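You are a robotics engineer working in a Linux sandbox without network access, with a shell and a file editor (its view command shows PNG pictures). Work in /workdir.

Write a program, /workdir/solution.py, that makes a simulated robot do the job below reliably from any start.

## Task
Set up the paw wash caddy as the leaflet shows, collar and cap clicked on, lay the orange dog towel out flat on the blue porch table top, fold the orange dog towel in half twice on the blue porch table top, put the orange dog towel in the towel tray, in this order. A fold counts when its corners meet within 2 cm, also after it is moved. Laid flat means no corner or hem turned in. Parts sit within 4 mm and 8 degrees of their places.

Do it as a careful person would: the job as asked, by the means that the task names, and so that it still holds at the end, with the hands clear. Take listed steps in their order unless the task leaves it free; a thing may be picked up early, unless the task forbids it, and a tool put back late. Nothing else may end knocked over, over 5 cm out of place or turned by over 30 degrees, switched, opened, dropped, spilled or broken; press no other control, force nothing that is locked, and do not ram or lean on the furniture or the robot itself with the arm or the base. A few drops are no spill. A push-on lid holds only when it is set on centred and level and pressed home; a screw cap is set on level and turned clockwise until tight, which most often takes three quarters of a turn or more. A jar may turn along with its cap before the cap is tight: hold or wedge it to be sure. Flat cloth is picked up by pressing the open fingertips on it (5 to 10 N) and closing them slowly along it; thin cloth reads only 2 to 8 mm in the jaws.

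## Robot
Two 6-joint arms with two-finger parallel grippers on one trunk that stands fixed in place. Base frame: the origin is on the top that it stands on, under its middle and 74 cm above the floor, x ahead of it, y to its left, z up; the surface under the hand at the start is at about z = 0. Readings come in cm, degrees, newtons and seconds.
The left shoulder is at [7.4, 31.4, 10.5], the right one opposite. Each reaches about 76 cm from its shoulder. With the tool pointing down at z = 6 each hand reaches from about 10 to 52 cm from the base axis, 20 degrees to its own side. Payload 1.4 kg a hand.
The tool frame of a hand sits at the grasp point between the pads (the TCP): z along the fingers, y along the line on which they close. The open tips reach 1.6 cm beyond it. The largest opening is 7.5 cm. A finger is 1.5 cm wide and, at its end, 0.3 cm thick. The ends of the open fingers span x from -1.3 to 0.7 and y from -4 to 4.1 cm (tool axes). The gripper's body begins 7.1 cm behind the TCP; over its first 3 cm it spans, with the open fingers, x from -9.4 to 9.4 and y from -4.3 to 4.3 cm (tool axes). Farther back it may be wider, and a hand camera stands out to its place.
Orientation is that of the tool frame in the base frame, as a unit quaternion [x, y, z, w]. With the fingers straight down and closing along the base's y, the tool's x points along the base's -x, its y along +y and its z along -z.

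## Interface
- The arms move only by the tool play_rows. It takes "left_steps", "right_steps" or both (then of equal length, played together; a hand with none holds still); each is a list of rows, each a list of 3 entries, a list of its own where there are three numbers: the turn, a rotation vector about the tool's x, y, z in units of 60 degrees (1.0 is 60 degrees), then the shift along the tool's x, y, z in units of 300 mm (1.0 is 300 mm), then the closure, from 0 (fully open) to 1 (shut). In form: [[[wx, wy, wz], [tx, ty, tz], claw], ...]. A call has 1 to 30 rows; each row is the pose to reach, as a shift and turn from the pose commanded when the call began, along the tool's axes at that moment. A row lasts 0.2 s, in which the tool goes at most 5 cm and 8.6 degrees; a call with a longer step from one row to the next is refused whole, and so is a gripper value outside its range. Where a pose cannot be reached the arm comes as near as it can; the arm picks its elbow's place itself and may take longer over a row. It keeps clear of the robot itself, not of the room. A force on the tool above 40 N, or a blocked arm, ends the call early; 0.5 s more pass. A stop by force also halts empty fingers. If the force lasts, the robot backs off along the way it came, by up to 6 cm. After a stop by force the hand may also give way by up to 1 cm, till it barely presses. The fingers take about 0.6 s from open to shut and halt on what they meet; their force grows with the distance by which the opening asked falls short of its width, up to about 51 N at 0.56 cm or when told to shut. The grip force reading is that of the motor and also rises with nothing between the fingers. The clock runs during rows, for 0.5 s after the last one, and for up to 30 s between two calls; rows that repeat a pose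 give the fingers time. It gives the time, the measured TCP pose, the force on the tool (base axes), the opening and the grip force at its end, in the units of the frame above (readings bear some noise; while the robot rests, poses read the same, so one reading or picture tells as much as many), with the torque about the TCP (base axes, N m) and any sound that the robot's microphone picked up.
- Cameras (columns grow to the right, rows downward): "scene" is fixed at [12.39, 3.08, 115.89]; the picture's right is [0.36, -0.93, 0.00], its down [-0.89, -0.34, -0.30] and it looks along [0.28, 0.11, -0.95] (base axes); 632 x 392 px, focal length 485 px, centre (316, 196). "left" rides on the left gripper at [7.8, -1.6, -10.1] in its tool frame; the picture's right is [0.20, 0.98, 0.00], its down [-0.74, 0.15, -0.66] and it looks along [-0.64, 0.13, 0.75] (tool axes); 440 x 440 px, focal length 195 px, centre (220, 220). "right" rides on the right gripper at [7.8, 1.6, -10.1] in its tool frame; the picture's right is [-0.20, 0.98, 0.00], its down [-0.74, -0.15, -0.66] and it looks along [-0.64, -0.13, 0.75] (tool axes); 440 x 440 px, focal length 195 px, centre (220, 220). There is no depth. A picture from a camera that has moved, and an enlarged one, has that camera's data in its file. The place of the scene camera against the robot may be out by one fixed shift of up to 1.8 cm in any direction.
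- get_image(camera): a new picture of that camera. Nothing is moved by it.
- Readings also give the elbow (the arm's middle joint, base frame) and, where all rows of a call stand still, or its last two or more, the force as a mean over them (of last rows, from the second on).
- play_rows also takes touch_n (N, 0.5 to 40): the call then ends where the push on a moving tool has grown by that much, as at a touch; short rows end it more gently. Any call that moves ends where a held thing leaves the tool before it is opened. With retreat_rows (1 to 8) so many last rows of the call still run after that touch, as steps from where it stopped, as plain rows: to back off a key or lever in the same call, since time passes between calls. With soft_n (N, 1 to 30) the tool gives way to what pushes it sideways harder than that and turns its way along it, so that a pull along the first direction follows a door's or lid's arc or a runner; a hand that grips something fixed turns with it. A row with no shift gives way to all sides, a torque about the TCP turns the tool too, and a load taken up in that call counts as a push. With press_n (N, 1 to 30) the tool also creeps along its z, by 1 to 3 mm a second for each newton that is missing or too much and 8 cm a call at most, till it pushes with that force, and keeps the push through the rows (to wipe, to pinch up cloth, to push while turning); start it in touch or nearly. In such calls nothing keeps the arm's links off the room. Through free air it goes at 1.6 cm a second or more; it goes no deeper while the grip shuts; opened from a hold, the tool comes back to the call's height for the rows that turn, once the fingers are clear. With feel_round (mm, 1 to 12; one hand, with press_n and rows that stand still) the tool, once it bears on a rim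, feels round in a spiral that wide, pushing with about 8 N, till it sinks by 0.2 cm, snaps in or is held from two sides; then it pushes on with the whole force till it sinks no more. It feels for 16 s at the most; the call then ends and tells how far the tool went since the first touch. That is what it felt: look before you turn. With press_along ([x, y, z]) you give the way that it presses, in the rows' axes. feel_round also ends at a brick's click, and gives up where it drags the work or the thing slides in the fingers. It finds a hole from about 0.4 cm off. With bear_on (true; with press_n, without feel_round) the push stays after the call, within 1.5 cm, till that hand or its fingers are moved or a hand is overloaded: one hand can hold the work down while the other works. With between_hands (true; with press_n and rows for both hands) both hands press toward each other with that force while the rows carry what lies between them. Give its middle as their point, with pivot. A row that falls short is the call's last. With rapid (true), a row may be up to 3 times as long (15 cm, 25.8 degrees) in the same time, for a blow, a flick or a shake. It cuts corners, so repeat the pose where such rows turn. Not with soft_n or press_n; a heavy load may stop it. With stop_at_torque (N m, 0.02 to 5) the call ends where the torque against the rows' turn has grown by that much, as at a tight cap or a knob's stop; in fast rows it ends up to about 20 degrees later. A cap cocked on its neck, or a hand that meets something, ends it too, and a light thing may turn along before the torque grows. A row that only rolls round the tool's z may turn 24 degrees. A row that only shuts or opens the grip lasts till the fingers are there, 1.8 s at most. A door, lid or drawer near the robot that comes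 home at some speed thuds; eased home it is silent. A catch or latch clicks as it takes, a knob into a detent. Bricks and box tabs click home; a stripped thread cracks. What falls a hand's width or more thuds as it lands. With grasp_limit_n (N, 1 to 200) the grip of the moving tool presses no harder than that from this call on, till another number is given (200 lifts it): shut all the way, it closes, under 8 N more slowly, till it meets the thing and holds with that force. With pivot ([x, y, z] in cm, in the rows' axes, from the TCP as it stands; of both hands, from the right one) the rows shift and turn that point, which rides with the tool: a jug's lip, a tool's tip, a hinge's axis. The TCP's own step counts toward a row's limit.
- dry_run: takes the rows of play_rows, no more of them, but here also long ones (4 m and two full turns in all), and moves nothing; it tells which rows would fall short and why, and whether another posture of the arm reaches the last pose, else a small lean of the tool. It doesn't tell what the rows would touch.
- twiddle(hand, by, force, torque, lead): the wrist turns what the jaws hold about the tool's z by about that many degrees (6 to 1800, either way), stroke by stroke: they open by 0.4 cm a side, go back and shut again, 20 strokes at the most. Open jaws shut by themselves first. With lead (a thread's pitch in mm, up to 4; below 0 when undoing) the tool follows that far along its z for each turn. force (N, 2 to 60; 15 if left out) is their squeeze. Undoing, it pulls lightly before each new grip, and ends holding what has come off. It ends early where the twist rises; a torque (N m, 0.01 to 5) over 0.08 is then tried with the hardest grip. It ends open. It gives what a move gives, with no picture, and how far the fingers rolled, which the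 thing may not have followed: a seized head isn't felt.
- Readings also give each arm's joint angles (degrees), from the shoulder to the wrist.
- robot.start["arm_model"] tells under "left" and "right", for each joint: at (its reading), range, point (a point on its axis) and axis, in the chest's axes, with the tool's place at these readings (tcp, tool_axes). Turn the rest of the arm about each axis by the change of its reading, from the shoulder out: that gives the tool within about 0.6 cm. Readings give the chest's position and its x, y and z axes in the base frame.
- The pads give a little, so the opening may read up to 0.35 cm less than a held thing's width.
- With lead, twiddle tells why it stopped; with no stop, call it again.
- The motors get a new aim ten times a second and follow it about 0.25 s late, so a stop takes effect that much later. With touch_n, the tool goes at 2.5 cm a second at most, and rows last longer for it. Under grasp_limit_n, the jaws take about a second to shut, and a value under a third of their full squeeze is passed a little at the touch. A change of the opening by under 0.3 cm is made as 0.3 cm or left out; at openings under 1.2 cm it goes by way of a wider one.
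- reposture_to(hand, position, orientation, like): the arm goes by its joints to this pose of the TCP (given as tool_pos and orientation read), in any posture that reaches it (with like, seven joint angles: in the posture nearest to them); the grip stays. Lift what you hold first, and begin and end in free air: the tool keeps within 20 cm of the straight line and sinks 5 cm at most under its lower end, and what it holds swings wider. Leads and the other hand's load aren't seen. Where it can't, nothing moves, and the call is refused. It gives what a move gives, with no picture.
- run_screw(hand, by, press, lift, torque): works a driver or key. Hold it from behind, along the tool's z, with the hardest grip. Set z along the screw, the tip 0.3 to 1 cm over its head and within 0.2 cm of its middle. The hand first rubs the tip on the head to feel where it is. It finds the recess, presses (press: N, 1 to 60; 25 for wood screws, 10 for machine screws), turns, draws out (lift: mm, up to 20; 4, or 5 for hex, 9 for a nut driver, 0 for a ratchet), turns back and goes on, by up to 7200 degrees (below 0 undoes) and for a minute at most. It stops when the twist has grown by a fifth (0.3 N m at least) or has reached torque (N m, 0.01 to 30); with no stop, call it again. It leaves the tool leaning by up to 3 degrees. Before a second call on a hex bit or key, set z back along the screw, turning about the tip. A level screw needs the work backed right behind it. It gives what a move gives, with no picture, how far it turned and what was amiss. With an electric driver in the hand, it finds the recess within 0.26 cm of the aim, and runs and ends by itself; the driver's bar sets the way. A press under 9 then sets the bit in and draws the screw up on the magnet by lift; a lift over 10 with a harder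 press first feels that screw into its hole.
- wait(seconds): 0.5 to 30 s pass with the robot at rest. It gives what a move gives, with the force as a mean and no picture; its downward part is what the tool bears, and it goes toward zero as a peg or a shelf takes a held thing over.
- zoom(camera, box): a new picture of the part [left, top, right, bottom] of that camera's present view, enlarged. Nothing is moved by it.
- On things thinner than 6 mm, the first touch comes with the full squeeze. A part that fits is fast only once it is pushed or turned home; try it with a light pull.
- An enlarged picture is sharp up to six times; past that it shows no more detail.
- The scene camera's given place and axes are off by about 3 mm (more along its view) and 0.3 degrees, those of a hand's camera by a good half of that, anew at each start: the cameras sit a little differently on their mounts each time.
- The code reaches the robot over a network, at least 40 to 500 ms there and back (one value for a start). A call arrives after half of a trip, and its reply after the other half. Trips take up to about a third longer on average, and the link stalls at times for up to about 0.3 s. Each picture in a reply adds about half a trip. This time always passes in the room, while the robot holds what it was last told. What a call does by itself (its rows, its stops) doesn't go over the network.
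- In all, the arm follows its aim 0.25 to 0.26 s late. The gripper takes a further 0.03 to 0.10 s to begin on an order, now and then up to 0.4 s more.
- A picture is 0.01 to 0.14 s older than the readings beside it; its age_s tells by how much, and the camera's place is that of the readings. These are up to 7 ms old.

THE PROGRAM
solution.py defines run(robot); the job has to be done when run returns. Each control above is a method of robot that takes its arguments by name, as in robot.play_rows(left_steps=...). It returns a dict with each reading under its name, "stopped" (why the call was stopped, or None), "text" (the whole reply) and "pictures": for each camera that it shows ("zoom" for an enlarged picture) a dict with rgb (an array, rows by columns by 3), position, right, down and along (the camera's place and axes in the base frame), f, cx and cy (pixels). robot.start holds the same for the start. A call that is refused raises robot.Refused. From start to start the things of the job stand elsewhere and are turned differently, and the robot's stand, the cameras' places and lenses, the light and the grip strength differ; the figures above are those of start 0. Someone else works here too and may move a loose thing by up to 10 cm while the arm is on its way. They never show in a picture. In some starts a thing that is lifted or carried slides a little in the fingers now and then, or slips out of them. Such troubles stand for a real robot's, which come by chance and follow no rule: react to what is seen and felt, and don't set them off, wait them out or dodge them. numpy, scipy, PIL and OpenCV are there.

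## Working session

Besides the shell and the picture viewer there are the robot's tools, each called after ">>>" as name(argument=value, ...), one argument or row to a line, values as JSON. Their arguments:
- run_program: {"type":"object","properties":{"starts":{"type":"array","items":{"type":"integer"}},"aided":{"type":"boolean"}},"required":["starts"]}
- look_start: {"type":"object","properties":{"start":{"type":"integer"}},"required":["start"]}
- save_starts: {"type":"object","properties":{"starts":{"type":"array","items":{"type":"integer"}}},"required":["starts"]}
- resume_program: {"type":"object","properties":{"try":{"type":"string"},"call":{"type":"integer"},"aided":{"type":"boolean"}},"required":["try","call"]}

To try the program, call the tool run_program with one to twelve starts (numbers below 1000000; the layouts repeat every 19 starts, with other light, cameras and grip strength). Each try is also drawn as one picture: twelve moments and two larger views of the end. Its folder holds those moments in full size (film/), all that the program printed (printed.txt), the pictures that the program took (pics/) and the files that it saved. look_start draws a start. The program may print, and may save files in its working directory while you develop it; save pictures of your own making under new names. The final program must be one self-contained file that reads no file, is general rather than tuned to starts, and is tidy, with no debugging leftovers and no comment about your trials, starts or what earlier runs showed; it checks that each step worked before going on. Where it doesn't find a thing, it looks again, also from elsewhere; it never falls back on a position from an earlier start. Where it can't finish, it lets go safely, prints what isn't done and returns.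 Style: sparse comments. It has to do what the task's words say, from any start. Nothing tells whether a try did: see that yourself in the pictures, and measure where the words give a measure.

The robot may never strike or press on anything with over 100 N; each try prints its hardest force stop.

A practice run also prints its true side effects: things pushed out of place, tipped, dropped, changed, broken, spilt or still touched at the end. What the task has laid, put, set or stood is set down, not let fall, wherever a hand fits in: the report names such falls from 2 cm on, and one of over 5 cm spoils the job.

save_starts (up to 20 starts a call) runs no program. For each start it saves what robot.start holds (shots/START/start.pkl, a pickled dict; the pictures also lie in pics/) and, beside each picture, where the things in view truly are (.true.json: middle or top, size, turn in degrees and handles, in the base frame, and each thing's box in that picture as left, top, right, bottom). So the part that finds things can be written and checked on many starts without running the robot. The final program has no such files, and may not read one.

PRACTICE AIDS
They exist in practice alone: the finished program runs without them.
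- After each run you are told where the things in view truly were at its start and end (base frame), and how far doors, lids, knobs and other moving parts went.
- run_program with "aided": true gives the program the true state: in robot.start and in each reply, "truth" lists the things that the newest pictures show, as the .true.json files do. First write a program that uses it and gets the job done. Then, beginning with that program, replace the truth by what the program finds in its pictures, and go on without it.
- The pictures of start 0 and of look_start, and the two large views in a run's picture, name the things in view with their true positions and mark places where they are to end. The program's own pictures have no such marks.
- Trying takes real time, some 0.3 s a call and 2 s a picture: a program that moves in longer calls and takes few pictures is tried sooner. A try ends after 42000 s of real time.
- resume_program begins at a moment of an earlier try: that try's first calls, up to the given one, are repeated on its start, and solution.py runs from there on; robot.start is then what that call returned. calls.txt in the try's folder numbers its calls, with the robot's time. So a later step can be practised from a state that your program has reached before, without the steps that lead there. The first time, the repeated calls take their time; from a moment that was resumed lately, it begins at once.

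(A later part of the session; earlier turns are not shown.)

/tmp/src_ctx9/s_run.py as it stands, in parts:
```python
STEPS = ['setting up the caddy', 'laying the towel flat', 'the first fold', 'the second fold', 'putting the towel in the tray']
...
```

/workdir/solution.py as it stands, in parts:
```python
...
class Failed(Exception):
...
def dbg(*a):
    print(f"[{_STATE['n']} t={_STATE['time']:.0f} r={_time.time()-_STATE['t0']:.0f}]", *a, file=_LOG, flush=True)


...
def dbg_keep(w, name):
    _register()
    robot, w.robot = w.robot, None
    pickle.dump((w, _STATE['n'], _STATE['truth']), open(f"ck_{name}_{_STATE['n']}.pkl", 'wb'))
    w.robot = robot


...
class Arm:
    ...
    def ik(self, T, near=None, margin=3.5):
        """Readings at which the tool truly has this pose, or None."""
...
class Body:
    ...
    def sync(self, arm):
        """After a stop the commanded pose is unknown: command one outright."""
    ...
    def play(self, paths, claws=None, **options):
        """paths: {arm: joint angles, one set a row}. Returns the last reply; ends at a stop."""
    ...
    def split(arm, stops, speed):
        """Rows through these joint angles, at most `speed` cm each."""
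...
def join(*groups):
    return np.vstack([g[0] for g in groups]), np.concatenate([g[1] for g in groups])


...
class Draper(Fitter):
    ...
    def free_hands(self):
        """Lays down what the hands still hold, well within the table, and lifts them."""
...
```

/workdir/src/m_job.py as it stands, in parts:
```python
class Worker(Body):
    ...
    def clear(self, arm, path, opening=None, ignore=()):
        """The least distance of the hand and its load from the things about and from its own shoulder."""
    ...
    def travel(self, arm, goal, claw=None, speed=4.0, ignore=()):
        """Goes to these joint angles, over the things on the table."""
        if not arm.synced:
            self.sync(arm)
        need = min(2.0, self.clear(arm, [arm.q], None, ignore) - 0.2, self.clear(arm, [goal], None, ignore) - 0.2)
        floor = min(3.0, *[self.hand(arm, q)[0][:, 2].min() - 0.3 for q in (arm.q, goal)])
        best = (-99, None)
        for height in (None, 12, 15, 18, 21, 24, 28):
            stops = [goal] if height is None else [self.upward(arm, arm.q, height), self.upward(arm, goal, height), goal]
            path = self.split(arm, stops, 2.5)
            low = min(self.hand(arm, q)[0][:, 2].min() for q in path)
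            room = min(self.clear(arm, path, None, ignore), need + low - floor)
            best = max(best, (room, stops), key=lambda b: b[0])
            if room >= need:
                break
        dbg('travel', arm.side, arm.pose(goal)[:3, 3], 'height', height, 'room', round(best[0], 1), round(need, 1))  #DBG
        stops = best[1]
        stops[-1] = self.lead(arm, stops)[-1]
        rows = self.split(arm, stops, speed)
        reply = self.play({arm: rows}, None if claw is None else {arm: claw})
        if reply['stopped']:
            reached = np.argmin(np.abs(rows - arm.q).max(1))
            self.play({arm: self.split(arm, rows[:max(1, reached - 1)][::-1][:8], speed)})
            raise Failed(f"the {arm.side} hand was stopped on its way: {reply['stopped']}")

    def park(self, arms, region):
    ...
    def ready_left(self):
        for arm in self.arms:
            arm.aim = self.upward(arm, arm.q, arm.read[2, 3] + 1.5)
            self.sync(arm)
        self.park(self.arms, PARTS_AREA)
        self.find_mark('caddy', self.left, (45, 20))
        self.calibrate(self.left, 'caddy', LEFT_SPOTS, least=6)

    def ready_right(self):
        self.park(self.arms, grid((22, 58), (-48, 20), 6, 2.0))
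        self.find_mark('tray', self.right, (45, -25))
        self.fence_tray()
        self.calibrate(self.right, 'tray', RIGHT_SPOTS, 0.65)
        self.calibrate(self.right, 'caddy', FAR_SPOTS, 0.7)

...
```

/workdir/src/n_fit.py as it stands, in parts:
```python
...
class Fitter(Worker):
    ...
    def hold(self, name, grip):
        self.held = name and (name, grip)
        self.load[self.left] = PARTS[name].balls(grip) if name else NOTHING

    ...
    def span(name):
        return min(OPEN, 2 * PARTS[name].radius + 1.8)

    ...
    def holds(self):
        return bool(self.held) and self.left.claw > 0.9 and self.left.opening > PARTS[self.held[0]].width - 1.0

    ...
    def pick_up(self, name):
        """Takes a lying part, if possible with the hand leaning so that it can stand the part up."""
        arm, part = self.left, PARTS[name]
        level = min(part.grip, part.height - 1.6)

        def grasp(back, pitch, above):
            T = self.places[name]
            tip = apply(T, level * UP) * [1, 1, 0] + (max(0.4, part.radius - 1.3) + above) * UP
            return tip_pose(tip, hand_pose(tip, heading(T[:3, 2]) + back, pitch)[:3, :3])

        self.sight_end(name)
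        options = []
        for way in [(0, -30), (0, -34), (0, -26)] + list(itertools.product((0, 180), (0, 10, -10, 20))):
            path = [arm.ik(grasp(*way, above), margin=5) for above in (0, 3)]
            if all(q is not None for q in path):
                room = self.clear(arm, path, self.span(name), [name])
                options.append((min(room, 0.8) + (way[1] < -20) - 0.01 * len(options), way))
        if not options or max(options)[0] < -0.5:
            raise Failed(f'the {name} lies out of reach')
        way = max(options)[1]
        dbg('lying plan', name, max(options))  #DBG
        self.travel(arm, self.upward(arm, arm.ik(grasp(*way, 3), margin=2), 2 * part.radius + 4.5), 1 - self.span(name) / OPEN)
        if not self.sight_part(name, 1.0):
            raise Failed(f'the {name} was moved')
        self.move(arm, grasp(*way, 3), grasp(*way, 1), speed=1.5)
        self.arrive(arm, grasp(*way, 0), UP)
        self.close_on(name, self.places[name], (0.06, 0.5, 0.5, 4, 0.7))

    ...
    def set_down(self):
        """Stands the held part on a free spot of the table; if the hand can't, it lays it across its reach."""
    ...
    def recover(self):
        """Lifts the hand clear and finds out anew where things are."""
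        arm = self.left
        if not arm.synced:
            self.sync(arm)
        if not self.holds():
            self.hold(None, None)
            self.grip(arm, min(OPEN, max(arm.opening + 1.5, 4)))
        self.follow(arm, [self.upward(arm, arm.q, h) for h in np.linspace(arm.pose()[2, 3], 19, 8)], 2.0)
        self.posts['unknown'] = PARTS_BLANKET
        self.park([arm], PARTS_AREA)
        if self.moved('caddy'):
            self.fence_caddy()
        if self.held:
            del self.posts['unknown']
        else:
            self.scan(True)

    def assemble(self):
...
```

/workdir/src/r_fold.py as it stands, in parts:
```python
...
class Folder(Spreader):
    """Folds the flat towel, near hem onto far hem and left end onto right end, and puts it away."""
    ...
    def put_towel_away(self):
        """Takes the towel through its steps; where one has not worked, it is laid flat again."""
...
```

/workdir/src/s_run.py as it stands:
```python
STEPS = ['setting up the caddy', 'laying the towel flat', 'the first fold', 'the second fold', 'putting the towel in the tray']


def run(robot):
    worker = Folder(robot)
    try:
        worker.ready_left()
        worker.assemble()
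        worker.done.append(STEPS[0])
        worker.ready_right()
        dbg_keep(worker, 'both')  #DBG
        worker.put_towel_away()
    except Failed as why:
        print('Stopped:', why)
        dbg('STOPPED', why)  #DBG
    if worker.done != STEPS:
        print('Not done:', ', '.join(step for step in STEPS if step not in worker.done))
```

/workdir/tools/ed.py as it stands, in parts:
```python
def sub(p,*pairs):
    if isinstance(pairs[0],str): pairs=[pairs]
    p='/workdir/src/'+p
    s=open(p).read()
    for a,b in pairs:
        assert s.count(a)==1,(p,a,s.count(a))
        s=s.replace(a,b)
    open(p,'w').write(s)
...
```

```bash
cd /workdir && cat src/r_fold.py src/g_towel.py
```

```text
# By the number of layers: how far from the hem they are pinned, the opening, the hand's first and last tilt, the push,
# and the least that they read in the jaws.
SCOOPS = {1: (2.4, 3.5, 17, 17, 4, 0.2), 2: (3.0, 4.2, 8, 24, 6, 0.33), 4: (5.7, 7.0, 11, 22, 8, 0.9)}
# The second fold shifts the layers against each other; the first one allows for half of that.
STAGGER = 0.7
TAUT = 0.2
INSET, OVER = 4.5, (0.4, 0.9)
# The second fold's way, as distance from the far end and height: up over the strip, then down.
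RISE, FALL = [(33, 7.9), (26, 14.4), (18, 17.4), (12, 14.9)], [(7, 11.2), (3, 7.2), (1, 4.4)]
INTO_TRAY = [(16, 19), (10, 15), (5, 10), (1.5, 5.5), (0, 2.6)]
# By the number of layers: how far a hem may lie within the outline, and how far beyond the corner aimed at.
LEDGE, BEYOND = {2: 1.9, 4: 2.4}, {2: 1.4, 4: 1.8}
TRAY_AREA = grid((20, 56), (-48, -24), 6, 2.0)


class Folder(Spreader):
    """Folds the flat towel, near hem onto far hem and left end onto right end, and puts it away."""

    def sight_corner(self, arm, guess, a, b, layers, slack=2.5):
        """The corner whose hems run along about a and b, as a camera has it, or None."""
        size = vec(-8 - slack, 8 + slack)
        sheet = Sheet(guess[0] + size, guess[1] + size)
        sheet.red = ((sheet.X - guess) @ a > 0) & ((sheet.X - guess) @ b > 0)
        e = self.cloth_view(arm, guess + 2 * (a + b), 4 + slack)
        rim = sheet.add(e, layers).rim[sheet.sure]
        rim = rim[np.linalg.norm(rim - guess, axis=1) < slack]
        seen = sheet.corner(rim[np.argmin(rim @ (a + b))], a, b) if len(rim) else None
        dbg('corner', arm and arm.side, guess[:2], None if seen is None else (seen - guess)[:2], 'tip', arm and self.tip(arm))  #DBG
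        dbg_corner(e.view, sheet, seen, 0.3 * layers, arm)  #DBG
        return seen

    def refine(self, arm, guess, *how):
        seen = self.sight_corner(arm, guess, *how)
        return guess if seen is None else seen

    def over_hem(self, corners, inward, along, inset, layers):
        """Brings the open hands over a hem, beside its corners. Gives how they are turned."""
        depth, span, tilt = SCOOPS[layers][:3]
        grasps = {}
        for arm, c in corners.items():
            options = self.stances(arm, c + inset * along[arm], -inward, tilt)
            if not options:
                raise Failed(f'the {arm.side} hand cannot reach the hem')
            grasps[arm] = c + depth * inward + inset * along[arm], options[0][1], -inward
        self.hover(grasps, span, 2.5 if layers == 1 else 7)
        return {arm: R for arm, (_, R, _) in grasps.items()}

    def take_hem(self, corners, inward, along, inset, layers, turns):
        """Scoops up a hem beside its corners. Gives each hold as its distances from that hem and the next."""
        depth, span, first, last, force, least = SCOOPS[layers]
        for arm, c in corners.items():
            for camera in (arm, None):
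                corners[arm] = self.sight_corner(camera, c, inward, along[arm], layers)
                if corners[arm] is not None:
                    break
            else:
                raise Failed('the corner of the towel is not where it was')
        grasps = {arm: (c + depth * inward + inset * along[arm], turns[arm], -inward) for arm, c in corners.items()}
        self.carry({arm: [self.finger_pose(grasp, 1.5 + layers * LAYER, span)] for arm, grasp in grasps.items()}, 2.0)
        pressed = self.pinch(grasps, span, force, 0.3 * layers, last - first, least)
        holds = {arm: np.array([inward, along[arm]]) @ (pressed[arm] - corners[arm]) for arm in corners}
        dbg('holds', *holds.values())  #DBG
        self.snap('shut', corners)  #DBG
        dbg_state(self, 'shut', False)  #DBG
        return holds

    def drop_hem(self, arms, way, layers):
        """Lets a held hem fall that way; the fingers leave the cloth before the hand moves aside."""
        span, turns = min(OPEN, SCOOPS[layers][1] + 0.6), {arm: arm.pose()[:3, :3] for arm in arms}
        self.snap('down', arms)  #DBG
        dbg_state(self, 'down', False)  #DBG
        self.play({arm: [arm.aim] * 2 for arm in arms}, {arm: 1 - (0.8 + 0.4 * layers) / OPEN for arm in arms})
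        self.glide({arm: [self.leaning(arm, self.tip(arm) + d * way + z * UP, turns[arm]) for d, z in ((0.3, 0.7), (span / 2, 1.5))]
                    for arm in arms}, 0.8, span * vec(0.5, 0.7, 0.85, 1))
        self.lead_through({arm: [self.tip(arm) + z * UP for z in (3, 8)] for arm in arms}, turns, 2.0)

    def place_tips(self, goals, turns, speed=1.0):
        """Brings the tips to these points and makes up for what they fall short."""
        aims = dict(goals)
        for attempt in range(2):
            self.lead_through({arm: [p] for arm, p in aims.items()}, turns, speed)
            off = {arm: goals[arm] - self.tip(arm) for arm in goals}
            dbg('placed', *off.values())  #DBG
            if max(np.linalg.norm(d[:2]) for d in off.values()) < 0.3:
                break
            aims = {arm: aims[arm] + 0.6 * np.clip(off[arm], -1, 1) for arm in goals}

    @staticmethod
    def axes(C):
        """The ways from the near side to the far one, and from the right end to the left one."""
        v = unit(C[0] + C[1] - C[2] - C[3])
        return np.cross(v, UP), v

    def fold_across(self, C):
        """Lifts the near hem till the far one has slid within easy reach, and lays it on that. Gives the corners aimed at."""
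        left, right = self.arms
        u, v = self.axes(C)
        along = {arm: -arm.out * v for arm in self.arms}
        turns = self.over_hem({left: C[0], right: C[3]}, u, along, 2.4, 1)
        holds = self.take_hem({left: C[0], right: C[3]}, u, along, 2.4, 1, turns)
        half = (np.linalg.norm(C[0] - C[3]) - holds[left][1] - holds[right][1]) / 2 + TAUT
        middle = (self.tip(left) + self.tip(right)) / 2 * [1, 1, 0]
        anchor = self.home - 2 * ALONG
        stops = [middle + 3 * UP, anchor + 17.5 * UP, anchor + 13 * UP]
        self.lead_through({arm: [c + arm.out * half * v for c in stops] for arm in self.arms}, turns, 2.0)
        far = {arm: anchor + 16 * u + arm.out * LONG / 2 * v for arm in self.arms}

        def look(slack):
            for arm in self.arms:
                far[arm] = self.refine(arm, far[arm], -u, along[arm], 1, slack)

        def arc(arm, angle):
            """The tips' place on the way round the crease, from 90 degrees over it to 0 on the far hem."""
            a, b = holds[arm]
            radius, t = SHORT / 2 - a + 0.3, np.radians(angle)
            return (far[arm] + (radius * np.cos(t) - SHORT / 2) * u + (b - TAUT) * along[arm]
                    + (radius * np.sin(t) + 0.8) * UP - STAGGER * v + (0.2 - 0.4 * arm.out) * u)

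        look(6.0)
        self.lead_through({arm: [arc(arm, t) for t in (90, 75, 60, 45)] for arm in self.arms}, turns, 1.5)
        look(2.5)
        turns = {arm: about(v, SCOOPS[1][2] + 10) @ turns[arm] for arm in self.arms}
        self.lead_through({arm: [arc(arm, t) for t in (30, 15)] for arm in self.arms}, turns, 1.5)
        look(1.5)
        self.place_tips({arm: arc(arm, 0) + 0.3 * UP for arm in self.arms}, turns)
        self.drop_hem(self.arms, u, 1)
        return far[left], far[right] - STAGGER * v

    def fold_along(self, C):
        """Draws the strip to the left till the left hand reaches its right end, and lays the left end on that.
        Gives the corner aimed at."""
        arm = self.left
        u, v = self.axes(C)
        turns = self.over_hem({arm: C[1]}, -v, {arm: -u}, INSET, 2)
        a, b = self.take_hem({arm: C[1]}, -v, {arm: -u}, INSET, 2, turns)[arm]
        start, slide = self.tip(arm) * [1, 1, 0], max(2.5, -3 - C[2, 1])
        inward = min(0.0, self.outline('caddy')[:, 0].min() - 4.5 - C[1, 0]) * ALONG
        self.lead_through({arm: [start + 2 * v + 2 * UP, start + slide * v + inward + 3 * UP]}, turns, 2.0)
        guess = C[2] + slide * v
        end = self.sight_corner(None, guess, v, -u, 2, 6)
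        if end is None:
            self.look_down_on(self.right, guess)
            end = self.sight_corner(self.right, guess, v, -u, 2, 6)
            self.park([self.right], TOWEL_AREA)
        if end is None:
            raise Failed('the end of the towel is not where it was')
        dbg_state(self, 'drag', False)  #DBG
        line = (self.tip(arm) - end + b * u) * [1, 1, 0]
        dbg('a', a, 'a_eff', LONG + STAGGER - np.linalg.norm(line), 'b', b, arm.opening)  #DBG
        turns = {arm: about(UP, heading(line) - heading(v)) @ turns[arm]}
        u, v = np.cross(unit(line), UP), unit(line)

        def route(steps):
            return {arm: [end + (a + d - OVER[1]) * v - (b + OVER[0]) * u + h * UP for d, h in steps]}

        self.lead_through(route(RISE), turns, 2.0)
        end = self.refine(arm, end, v, -u, 2)
        turns = {arm: about(u, SCOOPS[2][2] + 10) @ turns[arm]}
        self.lead_through(route(FALL[:2]), turns, 1.5)
        end = self.refine(arm, end, v, -u, 2, 1.5)
        self.lead_through(route(FALL[2:]), turns, 1.5)
        self.place_tips({arm: route([(0, 1.9)])[arm][0]}, turns)
        self.drop_hem([arm], -v, 2)
        return [end]

    def stow(self, C):
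        """Takes the folded towel by its corners, turns it a quarter and lays it down into the tray."""
        arm = self.right
        if self.moved('tray'):
            self.fence_tray()
        u, v = self.axes(C)
        turns = self.over_hem({arm: C[2]}, v, {arm: -u}, 4.5, 4)
        a, b = self.take_hem({arm: C[2]}, v, {arm: -u}, 4.5, 4, turns)[arm]
        p, R = self.tip(arm) * [1, 1, 0], turns[arm]
        tray = self.place('tray')
        w = tray[:3, 0] * np.sign(tray[0, 0])
        swing = wrap(heading(w) - heading(v))
        goal = tray[:3, 3] * [1, 1, 0] + (a - LONG / 4) * w + (SHORT / 4 - b) * about(UP, swing) @ u
        here, there = p + 9 * v + 23 * UP, goal + 15 * w + 23 * UP
        self.lead_through({arm: [p + 0.5 * v + 5 * UP, p + 4 * v + 13 * UP, here]}, turns, 1.5)
        dbg_state(self, 'hang', False); dbg('opening', arm.opening); dbg_img('side', self.look(self.left).rgb)  #DBG
        self.carry({arm: [self.leaning(arm, here + t * (there - here), about(UP, t * swing) @ R) for t in (0.25, 0.5, 0.75, 1)]}, 2.0)
        self.lead_through({arm: [goal + d * w + h * UP for d, h in INTO_TRAY]}, {arm: about(UP, swing) @ R}, 1.2)
        dbg('opening', arm.opening)  #DBG
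        self.drop_hem([arm], -w, 4)

    def is_stowed(self):
        sheet = self.see_towel(4, TRAY_AREA)
        inside = np.abs(apply(inv(self.place('tray')), sheet.rim)[:, :2]) < Tray.half
        dbg('stowed?', inside.all(1).mean(), sheet.area, sheet.box()[:, :2].round(1).tolist())  #DBG
        return inside.all(1).mean() > 0.9 and sheet.area < 1.3 * LONG * SHORT / 4

    def is_true(self, sheet, aims, layers, leeway):
        """Tells if a fold came out true: no hem lies far within the outline, and none far beyond the corners aimed at."""
        if not sheet.is_folded(LONG * 2 / layers, SHORT / 2):
            return False
        beyond = max(np.linalg.norm(sheet.corners() - p, axis=1).min() for p in aims)
        dbg('true?', layers, *[min(sheet.corners() - p, key=np.linalg.norm)[:2] for p in aims], 'beyond', round(beyond, 2), 'ledge', round(sheet.ledge(), 2))  #DBG
        return beyond < BEYOND[layers] + leeway and sheet.ledge() < LEDGE[layers] + leeway

    def step(self, move, sheet, layers):
        """Makes a move on the folded towel, again if that was missed and the towel still lies as it did."""
        ledge = sheet.ledge()
        for attempt in range(4):
            try:
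                return move(sheet.corners())
            except Failed as why:
                print('Folding the towel goes on after this:', why)
                dbg('FAILED', why)  #DBG
            sheet = self.see_towel(layers)
            dbg_state(self, 'again')  #DBG
            if not sheet.is_folded(LONG * 2 / layers, SHORT / 2) or sheet.ledge() > max(ledge + 0.3, LEDGE[layers]):
                break
        raise Failed('the fold has come undone')

    def fold_and_stow(self, sheet, leeway):
        aims = self.fold_across(sheet.corners())
        sheet = self.see_towel(2)
        dbg_state(self, 'half'); dbg_keep(self, 'half')  #DBG
        if not self.is_true(sheet, aims, 2, leeway):
            raise Failed('the corners of the first fold do not meet')
        self.done.append(STEPS[2])
        aims = self.step(self.fold_along, sheet, 2)
        sheet = self.see_towel(4)
        dbg_state(self, 'quarter'); dbg_keep(self, 'quarter')  #DBG
        if not self.is_true(sheet, aims, 4, leeway):
            raise Failed('the corners of the second fold do not meet')
        self.done.append(STEPS[3])
        self.step(self.stow, sheet, 4)
        stowed = self.is_stowed()
        dbg_state(self, 'tray')  #DBG
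        if not stowed:
            raise Failed('the towel does not lie folded in the tray')
        self.done.append(STEPS[4])

    def put_towel_away(self):
        """Takes the towel through its steps; where one has not worked, it is laid flat again."""
        self.choose_place()
        for attempt in range(10):
            del self.done[1:]
            sheet = self.spread()
            self.done.append(STEPS[1])
            dbg_state(self, 'flat'); dbg_keep(self, 'flat')  #DBG
            try:
                return self.fold_and_stow(sheet, 0.15 * max(0, attempt - 3))
            except Failed as why:
                print('Folding the towel begins again after this:', why)
                dbg('FAILED', why)  #DBG
        raise Failed('the towel did not stay folded')
LONG, SHORT, LAYER = 41.4, 27.3, 0.6


def square_to(v):
    """The level direction a quarter turn to the left of v."""
    return np.cross(UP, v)


class Sheet:
    """The towel's outline from above, pieced together from views."""
    CELL = 0.15

    def __init__(self, xs, ys):
        self.X = np.stack(np.meshgrid(np.arange(*xs, self.CELL), np.arange(*ys, self.CELL), 0.0), -1)[:, :, 0]
        self.known = np.zeros(self.X.shape[:2], bool)
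        self.red = self.known.copy()
        self.steps = np.zeros(self.known.shape, np.float32)

    def add(self, e, layers=1):
        """Fills in what this view shows of the cells that are still unknown."""
        uv = np.array([e.view.project(self.X + z * UP) for z in (0.1, LAYER * layers - 0.1)])
        new = (sample(e.free, uv).min(0) > 0.99) & ((self.X - e.view.eye) @ e.view.T[:3, 2] > 2) & ~self.known
        self.red[new] = (sample(e.maps['red'], uv).min(0) > 0.5)[new]
        shade = np.log(sample(np.float32(e.view.rgb), uv[1]) + 6).mean(2)
        self.steps[new] = ndimage.gaussian_gradient_magnitude(shade, 2)[new] / self.CELL
        self.known |= new
        mask = cv2.morphologyEx(self.red.astype(np.uint8), cv2.MORPH_CLOSE, np.ones((5, 5)))
        contours = cv2.findContours(mask, cv2.RETR_EXTERNAL, cv2.CHAIN_APPROX_NONE)[0]
        rim = max(contours, key=cv2.contourArea, default=np.zeros((1, 1, 2), np.int32))
        mask = cv2.drawContours(0 * mask, [rim], -1, 1, -1)
        self.area = mask.sum() * self.CELL ** 2
        self.middle = self.X[mask > 0].mean(0)
        self.depth = cv2.distanceTransform(mask, cv2.DIST_L2, 5) * self.CELL
        cells = rim[::-1, 0, 1], rim[::-1, 0, 0]
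        self.rim = self.X[cells]
        self.sure = ndimage.binary_erosion(self.known, iterations=3)[cells]
        return self

    def at(self, cells, P):
        return sample(cells, (P - self.X[0, 0])[..., :2] / self.CELL)

    def depth_at(self, P):
        return self.at(self.depth, P)

    def roughness(self, tip):
        """How strongly the edges of other layers show near a corner."""
        P = tip + grid((-5, 5), (-5, 5), 0.25)
        return np.percentile(np.r_[0, self.at(self.steps, P)[self.depth_at(P) > 0.9]], 95)

    def along_rim(self, ahead):
        s = np.r_[0, np.cumsum(np.linalg.norm(self.rim - np.roll(self.rim, -1, 0), axis=1))]
        return np.stack([np.interp(s[:-1] + ahead, s[:-1], c, period=s[-1] + 1e-6) for c in self.rim.T], 1)

    def tips(self):
        """The outline's outward corners: (point, angle, whether its sides are in plain view)."""
        a, b = (unit(self.along_rim(s) - self.rim) for s in (3.0, -3.0))
        angle = np.degrees(np.arctan2(np.cross(a, b)[:, 2], (a * b).sum(1))) % 360
        sharpest = angle == ndimage.minimum_filter1d(angle, 35, mode='wrap')
        plain = ndimage.minimum_filter1d(self.sure, 15, mode='wrap')
        found = []
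        for k in np.flatnonzero(sharpest & (angle < 140)):
            if all(np.linalg.norm(self.rim[k] - p) > 2 for p, _, _ in found):
                found.append((self.rim[k], angle[k], plain[k]))
        return found

    def hem(self, start, way, near, far, slack):
        """Fits a straight piece of the outline near the line from `start` along `way`: a point and a direction."""
        P = self.rim[self.sure] - start
        s, off = P @ way, P @ square_to(way)
        tangent = unit(self.along_rim(0.6) - self.along_rim(-0.6))[self.sure]
        on = (s > near) & (s < far) & (np.abs(off) < slack) & (np.abs(tangent @ way) > 0.85)
        if on.sum() * self.CELL < 1.0:
            return None
        s, off = s[on], off[on]
        line = vec(np.median(off), 0)
        for spread in (0.5, 0.25, 0.15):
            w = 1 / (1 + ((off - line[0] - line[1] * s) / spread) ** 2)
            A = np.c_[np.ones(len(s)), s]
            line = np.linalg.solve(A.T @ (A * w[:, None]) + np.diag([0, 8.0]), A.T @ (w * off))
        return start + line[0] * square_to(way), unit(way + line[1] * square_to(way))

    def corner(self, guess, a, b, slack=1.8, reach=6.0):
        """Where the two hems meet that run from about `guess` along a and b, or None."""
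        for slack in (slack, 0.7):
            hems = [self.hem(guess, way, 0.6, reach, slack) for way in (a, b)]
            if hems[0] is None or hems[1] is None:
                return None
            (p, a), (q, b) = hems
            guess = p + a * np.cross(q - p, b)[2] / np.cross(a, b)[2]
        return guess

    def box(self):
        """The least rectangle round the outline: its corners (near left, far left, far right, near right)."""
        P = cv2.boxPoints(cv2.minAreaRect(self.rim[:, :2].astype(np.float32)))
        P = np.c_[P, np.zeros(4)][np.argsort(-np.arctan2(*(P - P.mean(0)).T[::-1]))]
        ahead = [unit(P[(k + 1) % 4] - P[k])[0] for k in range(4)]
        return np.roll(P, -np.argmax(ahead), 0)

    def corners(self):
        """The box's corners, each set where its own two hems meet, or None if one of them is missing."""
        P = self.box()
        C = [self.corner(P[k], unit(P[k - 1] - P[k]), unit(P[k - 3] - P[k]), 2.5) for k in range(4)]
        return None if any(c is None for c in C) else np.array(C)

    def is_flat(self):
        """Tells if the outline is that of the whole towel, with no corner or hem turned in."""
        C = self.corners()
        if C is None:
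            return False
        lengths = np.sort(np.linalg.norm(C - np.roll(C, 1, 0), axis=1)) - [SHORT, SHORT, LONG, LONG]
        blunt = np.linalg.norm(self.rim - C[:, None], axis=2).min(1).max()
        dent = np.max(np.min([(self.rim - C[k]) @ square_to(unit(C[k - 1] - C[k])) for k in range(4)], 0))
        dbg('flat?', C[:, :2].round(1).tolist(), lengths, round(blunt, 2), round(dent, 2), round(self.area / LONG / SHORT, 3))  #DBG
        return lengths.min() > -1.7 and lengths.max() < 2 and blunt < 0.8 and dent < 1.5 and self.area > 0.96 * LONG * SHORT

    def ledge(self):
        """How far within the outline the hems of upper layers lie."""
        return np.sort(np.r_[np.zeros(30), self.depth[self.steps > 0.35]])[-30]

    def is_folded(self, long, short):
        """Tells if the outline is a rectangle of about this size, its long sides from left to right."""
        C = self.corners()
        if C is None:
            return False
        more = np.linalg.norm(C - np.roll(C, 1, 0), axis=1) - [long, short, long, short]
        dbg('folded?', C[:, :2].round(1).tolist(), more, round(self.area / long / short, 3), 'ledge', round(self.ledge(), 1))  #DBG
        return more.min() > -2.5 and (more < [2.2, 1.6, 2.2, 1.6]).all() and self.area > 0.88 * long * short

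    def pairs(self):
        """Pairs of corners to lift the towel by, rated: far apart is good, the ends of a long hem are best."""
        tips = [(p, np.interp(angle, [20, 40, 70, 80, 102, 112, 135], [0.4, 0.7, 0.8, 1, 1, 0.6, 0.1]) * (1 if plain else 0.6)
                 * np.interp(self.roughness(p), [0.2, 0.6], [1, 0.7])) for p, angle, plain in self.tips()]
        edges = np.float32((self.depth < 1.5) | ndimage.maximum_filter(self.steps > 0.35, 17))
        out = []
        for (p, a), (q, b) in itertools.combinations(tips, 2):
            far = np.linalg.norm(p - q)
            edge = self.at(edges, p + np.linspace(0.1, 0.9, 20)[:, None] * (q - p)).mean()
            hem = np.interp(far - LONG, [-10, -1.2, 0.8, 3], [0, 1, 1, 0]) * a * b * np.interp(edge, [0.5, 0.95], [0.15, 1])
            if far > 14:
                out.append((far / 10 + (a + b) / 2 + 3 * hem, p, q))
        return out

    def pinch_spot(self, tip, way, span, edge):
        """The point nearest to a corner for one fingertip such that the other, `span` along `way`, is on cloth too."""
        P = tip + grid((-8, 8), (-8, 8), 0.25)
        P = P[(self.depth_at(P + span * way) > 0.9) & (self.depth_at(P) > 1.5) & (self.depth_at(P + span / 2 * way) > 1.3)
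              & (P[:, 0] + min(0, span * way[0]) > edge)]
        return P[np.linalg.norm(P + span / 2 * way - tip, axis=1).argmin()] if len(P) else None
```

```bash
cd /workdir && cat tools/ed.py && cat > /tmp/e1.py <<'EOF'
import sys; sys.path.insert(0,'tools')
from ed import sub, cut
sub('n_fit.py', '''        level = min(part.grip, part.height - 1.6)

        def grasp(back, pitch, above):
''', '''        levels = min(part.grip, part.height - 1.6), part.height / 2, 1.8

        def grasp(level, back, pitch, above):
''')
sub('n_fit.py', '''        for way in [(0, -30), (0, -34), (0, -26)] + list(itertools.product((0, 180), (0, 10, -10, 20))):
            path = [arm.ik(grasp(*way, above), margin=5) for above in (0, 3)]
            if all(q is not None for q in path):
                room = self.clear(arm, path, self.span(name), [name])
                options.append((min(room, 0.8) + (way[1] < -20) - 0.01 * len(options), way))
''', '''        for way in itertools.product(levels, (0, 180), (0, 10, -10, 20, -30, -34, -26)):
            path = [arm.ik(grasp(*way, above), margin=5) for above in (0, 3)]
            if all(q is not None for q in path):
                room = self.clear(arm, path, self.span(name), [name])
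                options.append((min(room, 0.8) + (way[:2] == (levels[0], 0) and way[2] < -20) - 0.005 * len(options), way))
''')
sub('m_job.py', '''        if not arm.synced:
            self.sync(arm)
        need = min(''', '''        if goal is None:
            raise Failed(f'a place is out of reach of the {arm.side} hand')
        if not arm.synced:
            self.sync(arm)
        need = min(''')
sub('m_job.py', '''        if reply['stopped']:
            reached = np.argmin(np.abs(rows - arm.q).max(1))
            self.play({arm: self.split(arm, rows[:max(1, reached - 1)][::-1][:8], speed)})
            raise''', '''        if reply['stopped']:
            if 'left the tool' not in reply['stopped']:
                reached = np.argmin(np.abs(rows - arm.q).max(1))
                self.play({arm: self.split(arm, rows[:max(1, reached - 1)][::-1][:8], speed)})
            raise''')
open('src/s_run.py','w').write('''STEPS = ['setting up the caddy', 'laying the towel flat', 'the first fold', 'the second fold', 'putting the towel in the tray']


def give_up(worker):
    """Sets down whatever the hands still hold and lifts them clear."""
    try:
        if worker.holds():
            worker.set_down()
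        worker.hold(None, None)
        worker.free_hands()
    except Failed as why:
        print('The hands could not be cleared:', why)


def run(robot):
    worker = Folder(robot)
    try:
        worker.ready_left()
        worker.assemble()
        worker.done.append(STEPS[0])
        worker.ready_right()
        dbg_keep(worker, 'both')  #DBG
        worker.put_towel_away()
        print('Done:', ', '.join(worker.done))
    except Exception as why:
        print('Stopped:', why)
        import traceback; dbg('STOPPED', traceback.format_exc())  #DBG
        print('Not done:', ', '.join(step for step in STEPS if step not in worker.done))
        give_up(worker)
''')
EOF
python3 /tmp/e1.py && python3 tools/build.py && python3 -m pyflakes solution.py | head; grep -n "def stow" -A3 src/r_fold.py; cat tools/q.sh tools/l.sh; nproc; free -g | head -2; df -h /workdir | tail -1
```

```text
def sub(p,*pairs):
    if isinstance(pairs[0],str): pairs=[pairs]
    p='/workdir/src/'+p
    s=open(p).read()
    for a,b in pairs:
        assert s.count(a)==1,(p,a,s.count(a))
        s=s.replace(a,b)
    open(p,'w').write(s)
def cut(p,start,end,new):
    p='/workdir/src/'+p
    s=open(p).read()
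    assert s.count(start)==1,(start,s.count(start))
    a=s.index(start); b=s.index(end,a) if end else len(s)
    open(p,'w').write(s[:a]+new+s[b:])
2670 lines
166:    def stow(self, C):
167-        """Takes the folded towel by its corners, turns it a quarter and lays it down into the tray."""
168-        arm = self.right
169-        if self.moved('tray'):
#!/bin/bash
# q.sh N: short summary of the last N runs + montage
cd /workdir; date; F=""
for R in $(ls runs | tail -$1); do echo "== $R"; grep -hE "${2:-PARAMS|grip|a_eff|A-B|FAILED|reply|TOWEL quarter|folded}" runs/$R/log.txt | sed 's/^\[[^]]*\] *//' | cut -c1-200; F="$F $(ls runs/$R/d*.jpg | grep -E "${3:-shut|down|towel_quarter}")"; done
python3 tools/mont.py v/a.png ${4:-6} ${5:-0.5} $F
#!/bin/bash
# usage: l.sh run [pattern-to-drop]  -> compact log
cd /workdir; grep -v -E "${2:-travel|sight }" runs/$1/log.txt | sed -E 's/  +/ /g; s/\[ /[/g; s/ \]/]/g; s/([0-9]\.[0-9][0-9])[0-9]+/\1/g; s/ t=[0-9]+ r=[0-9]+//' | cut -c1-180
2
               total        used        free      shared  buff/cache   available
Mem:               3           0           3           0           0           3
/dev/vda        252G  5.6G   76G   7% /
python3.13: No module named pyflakes
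```

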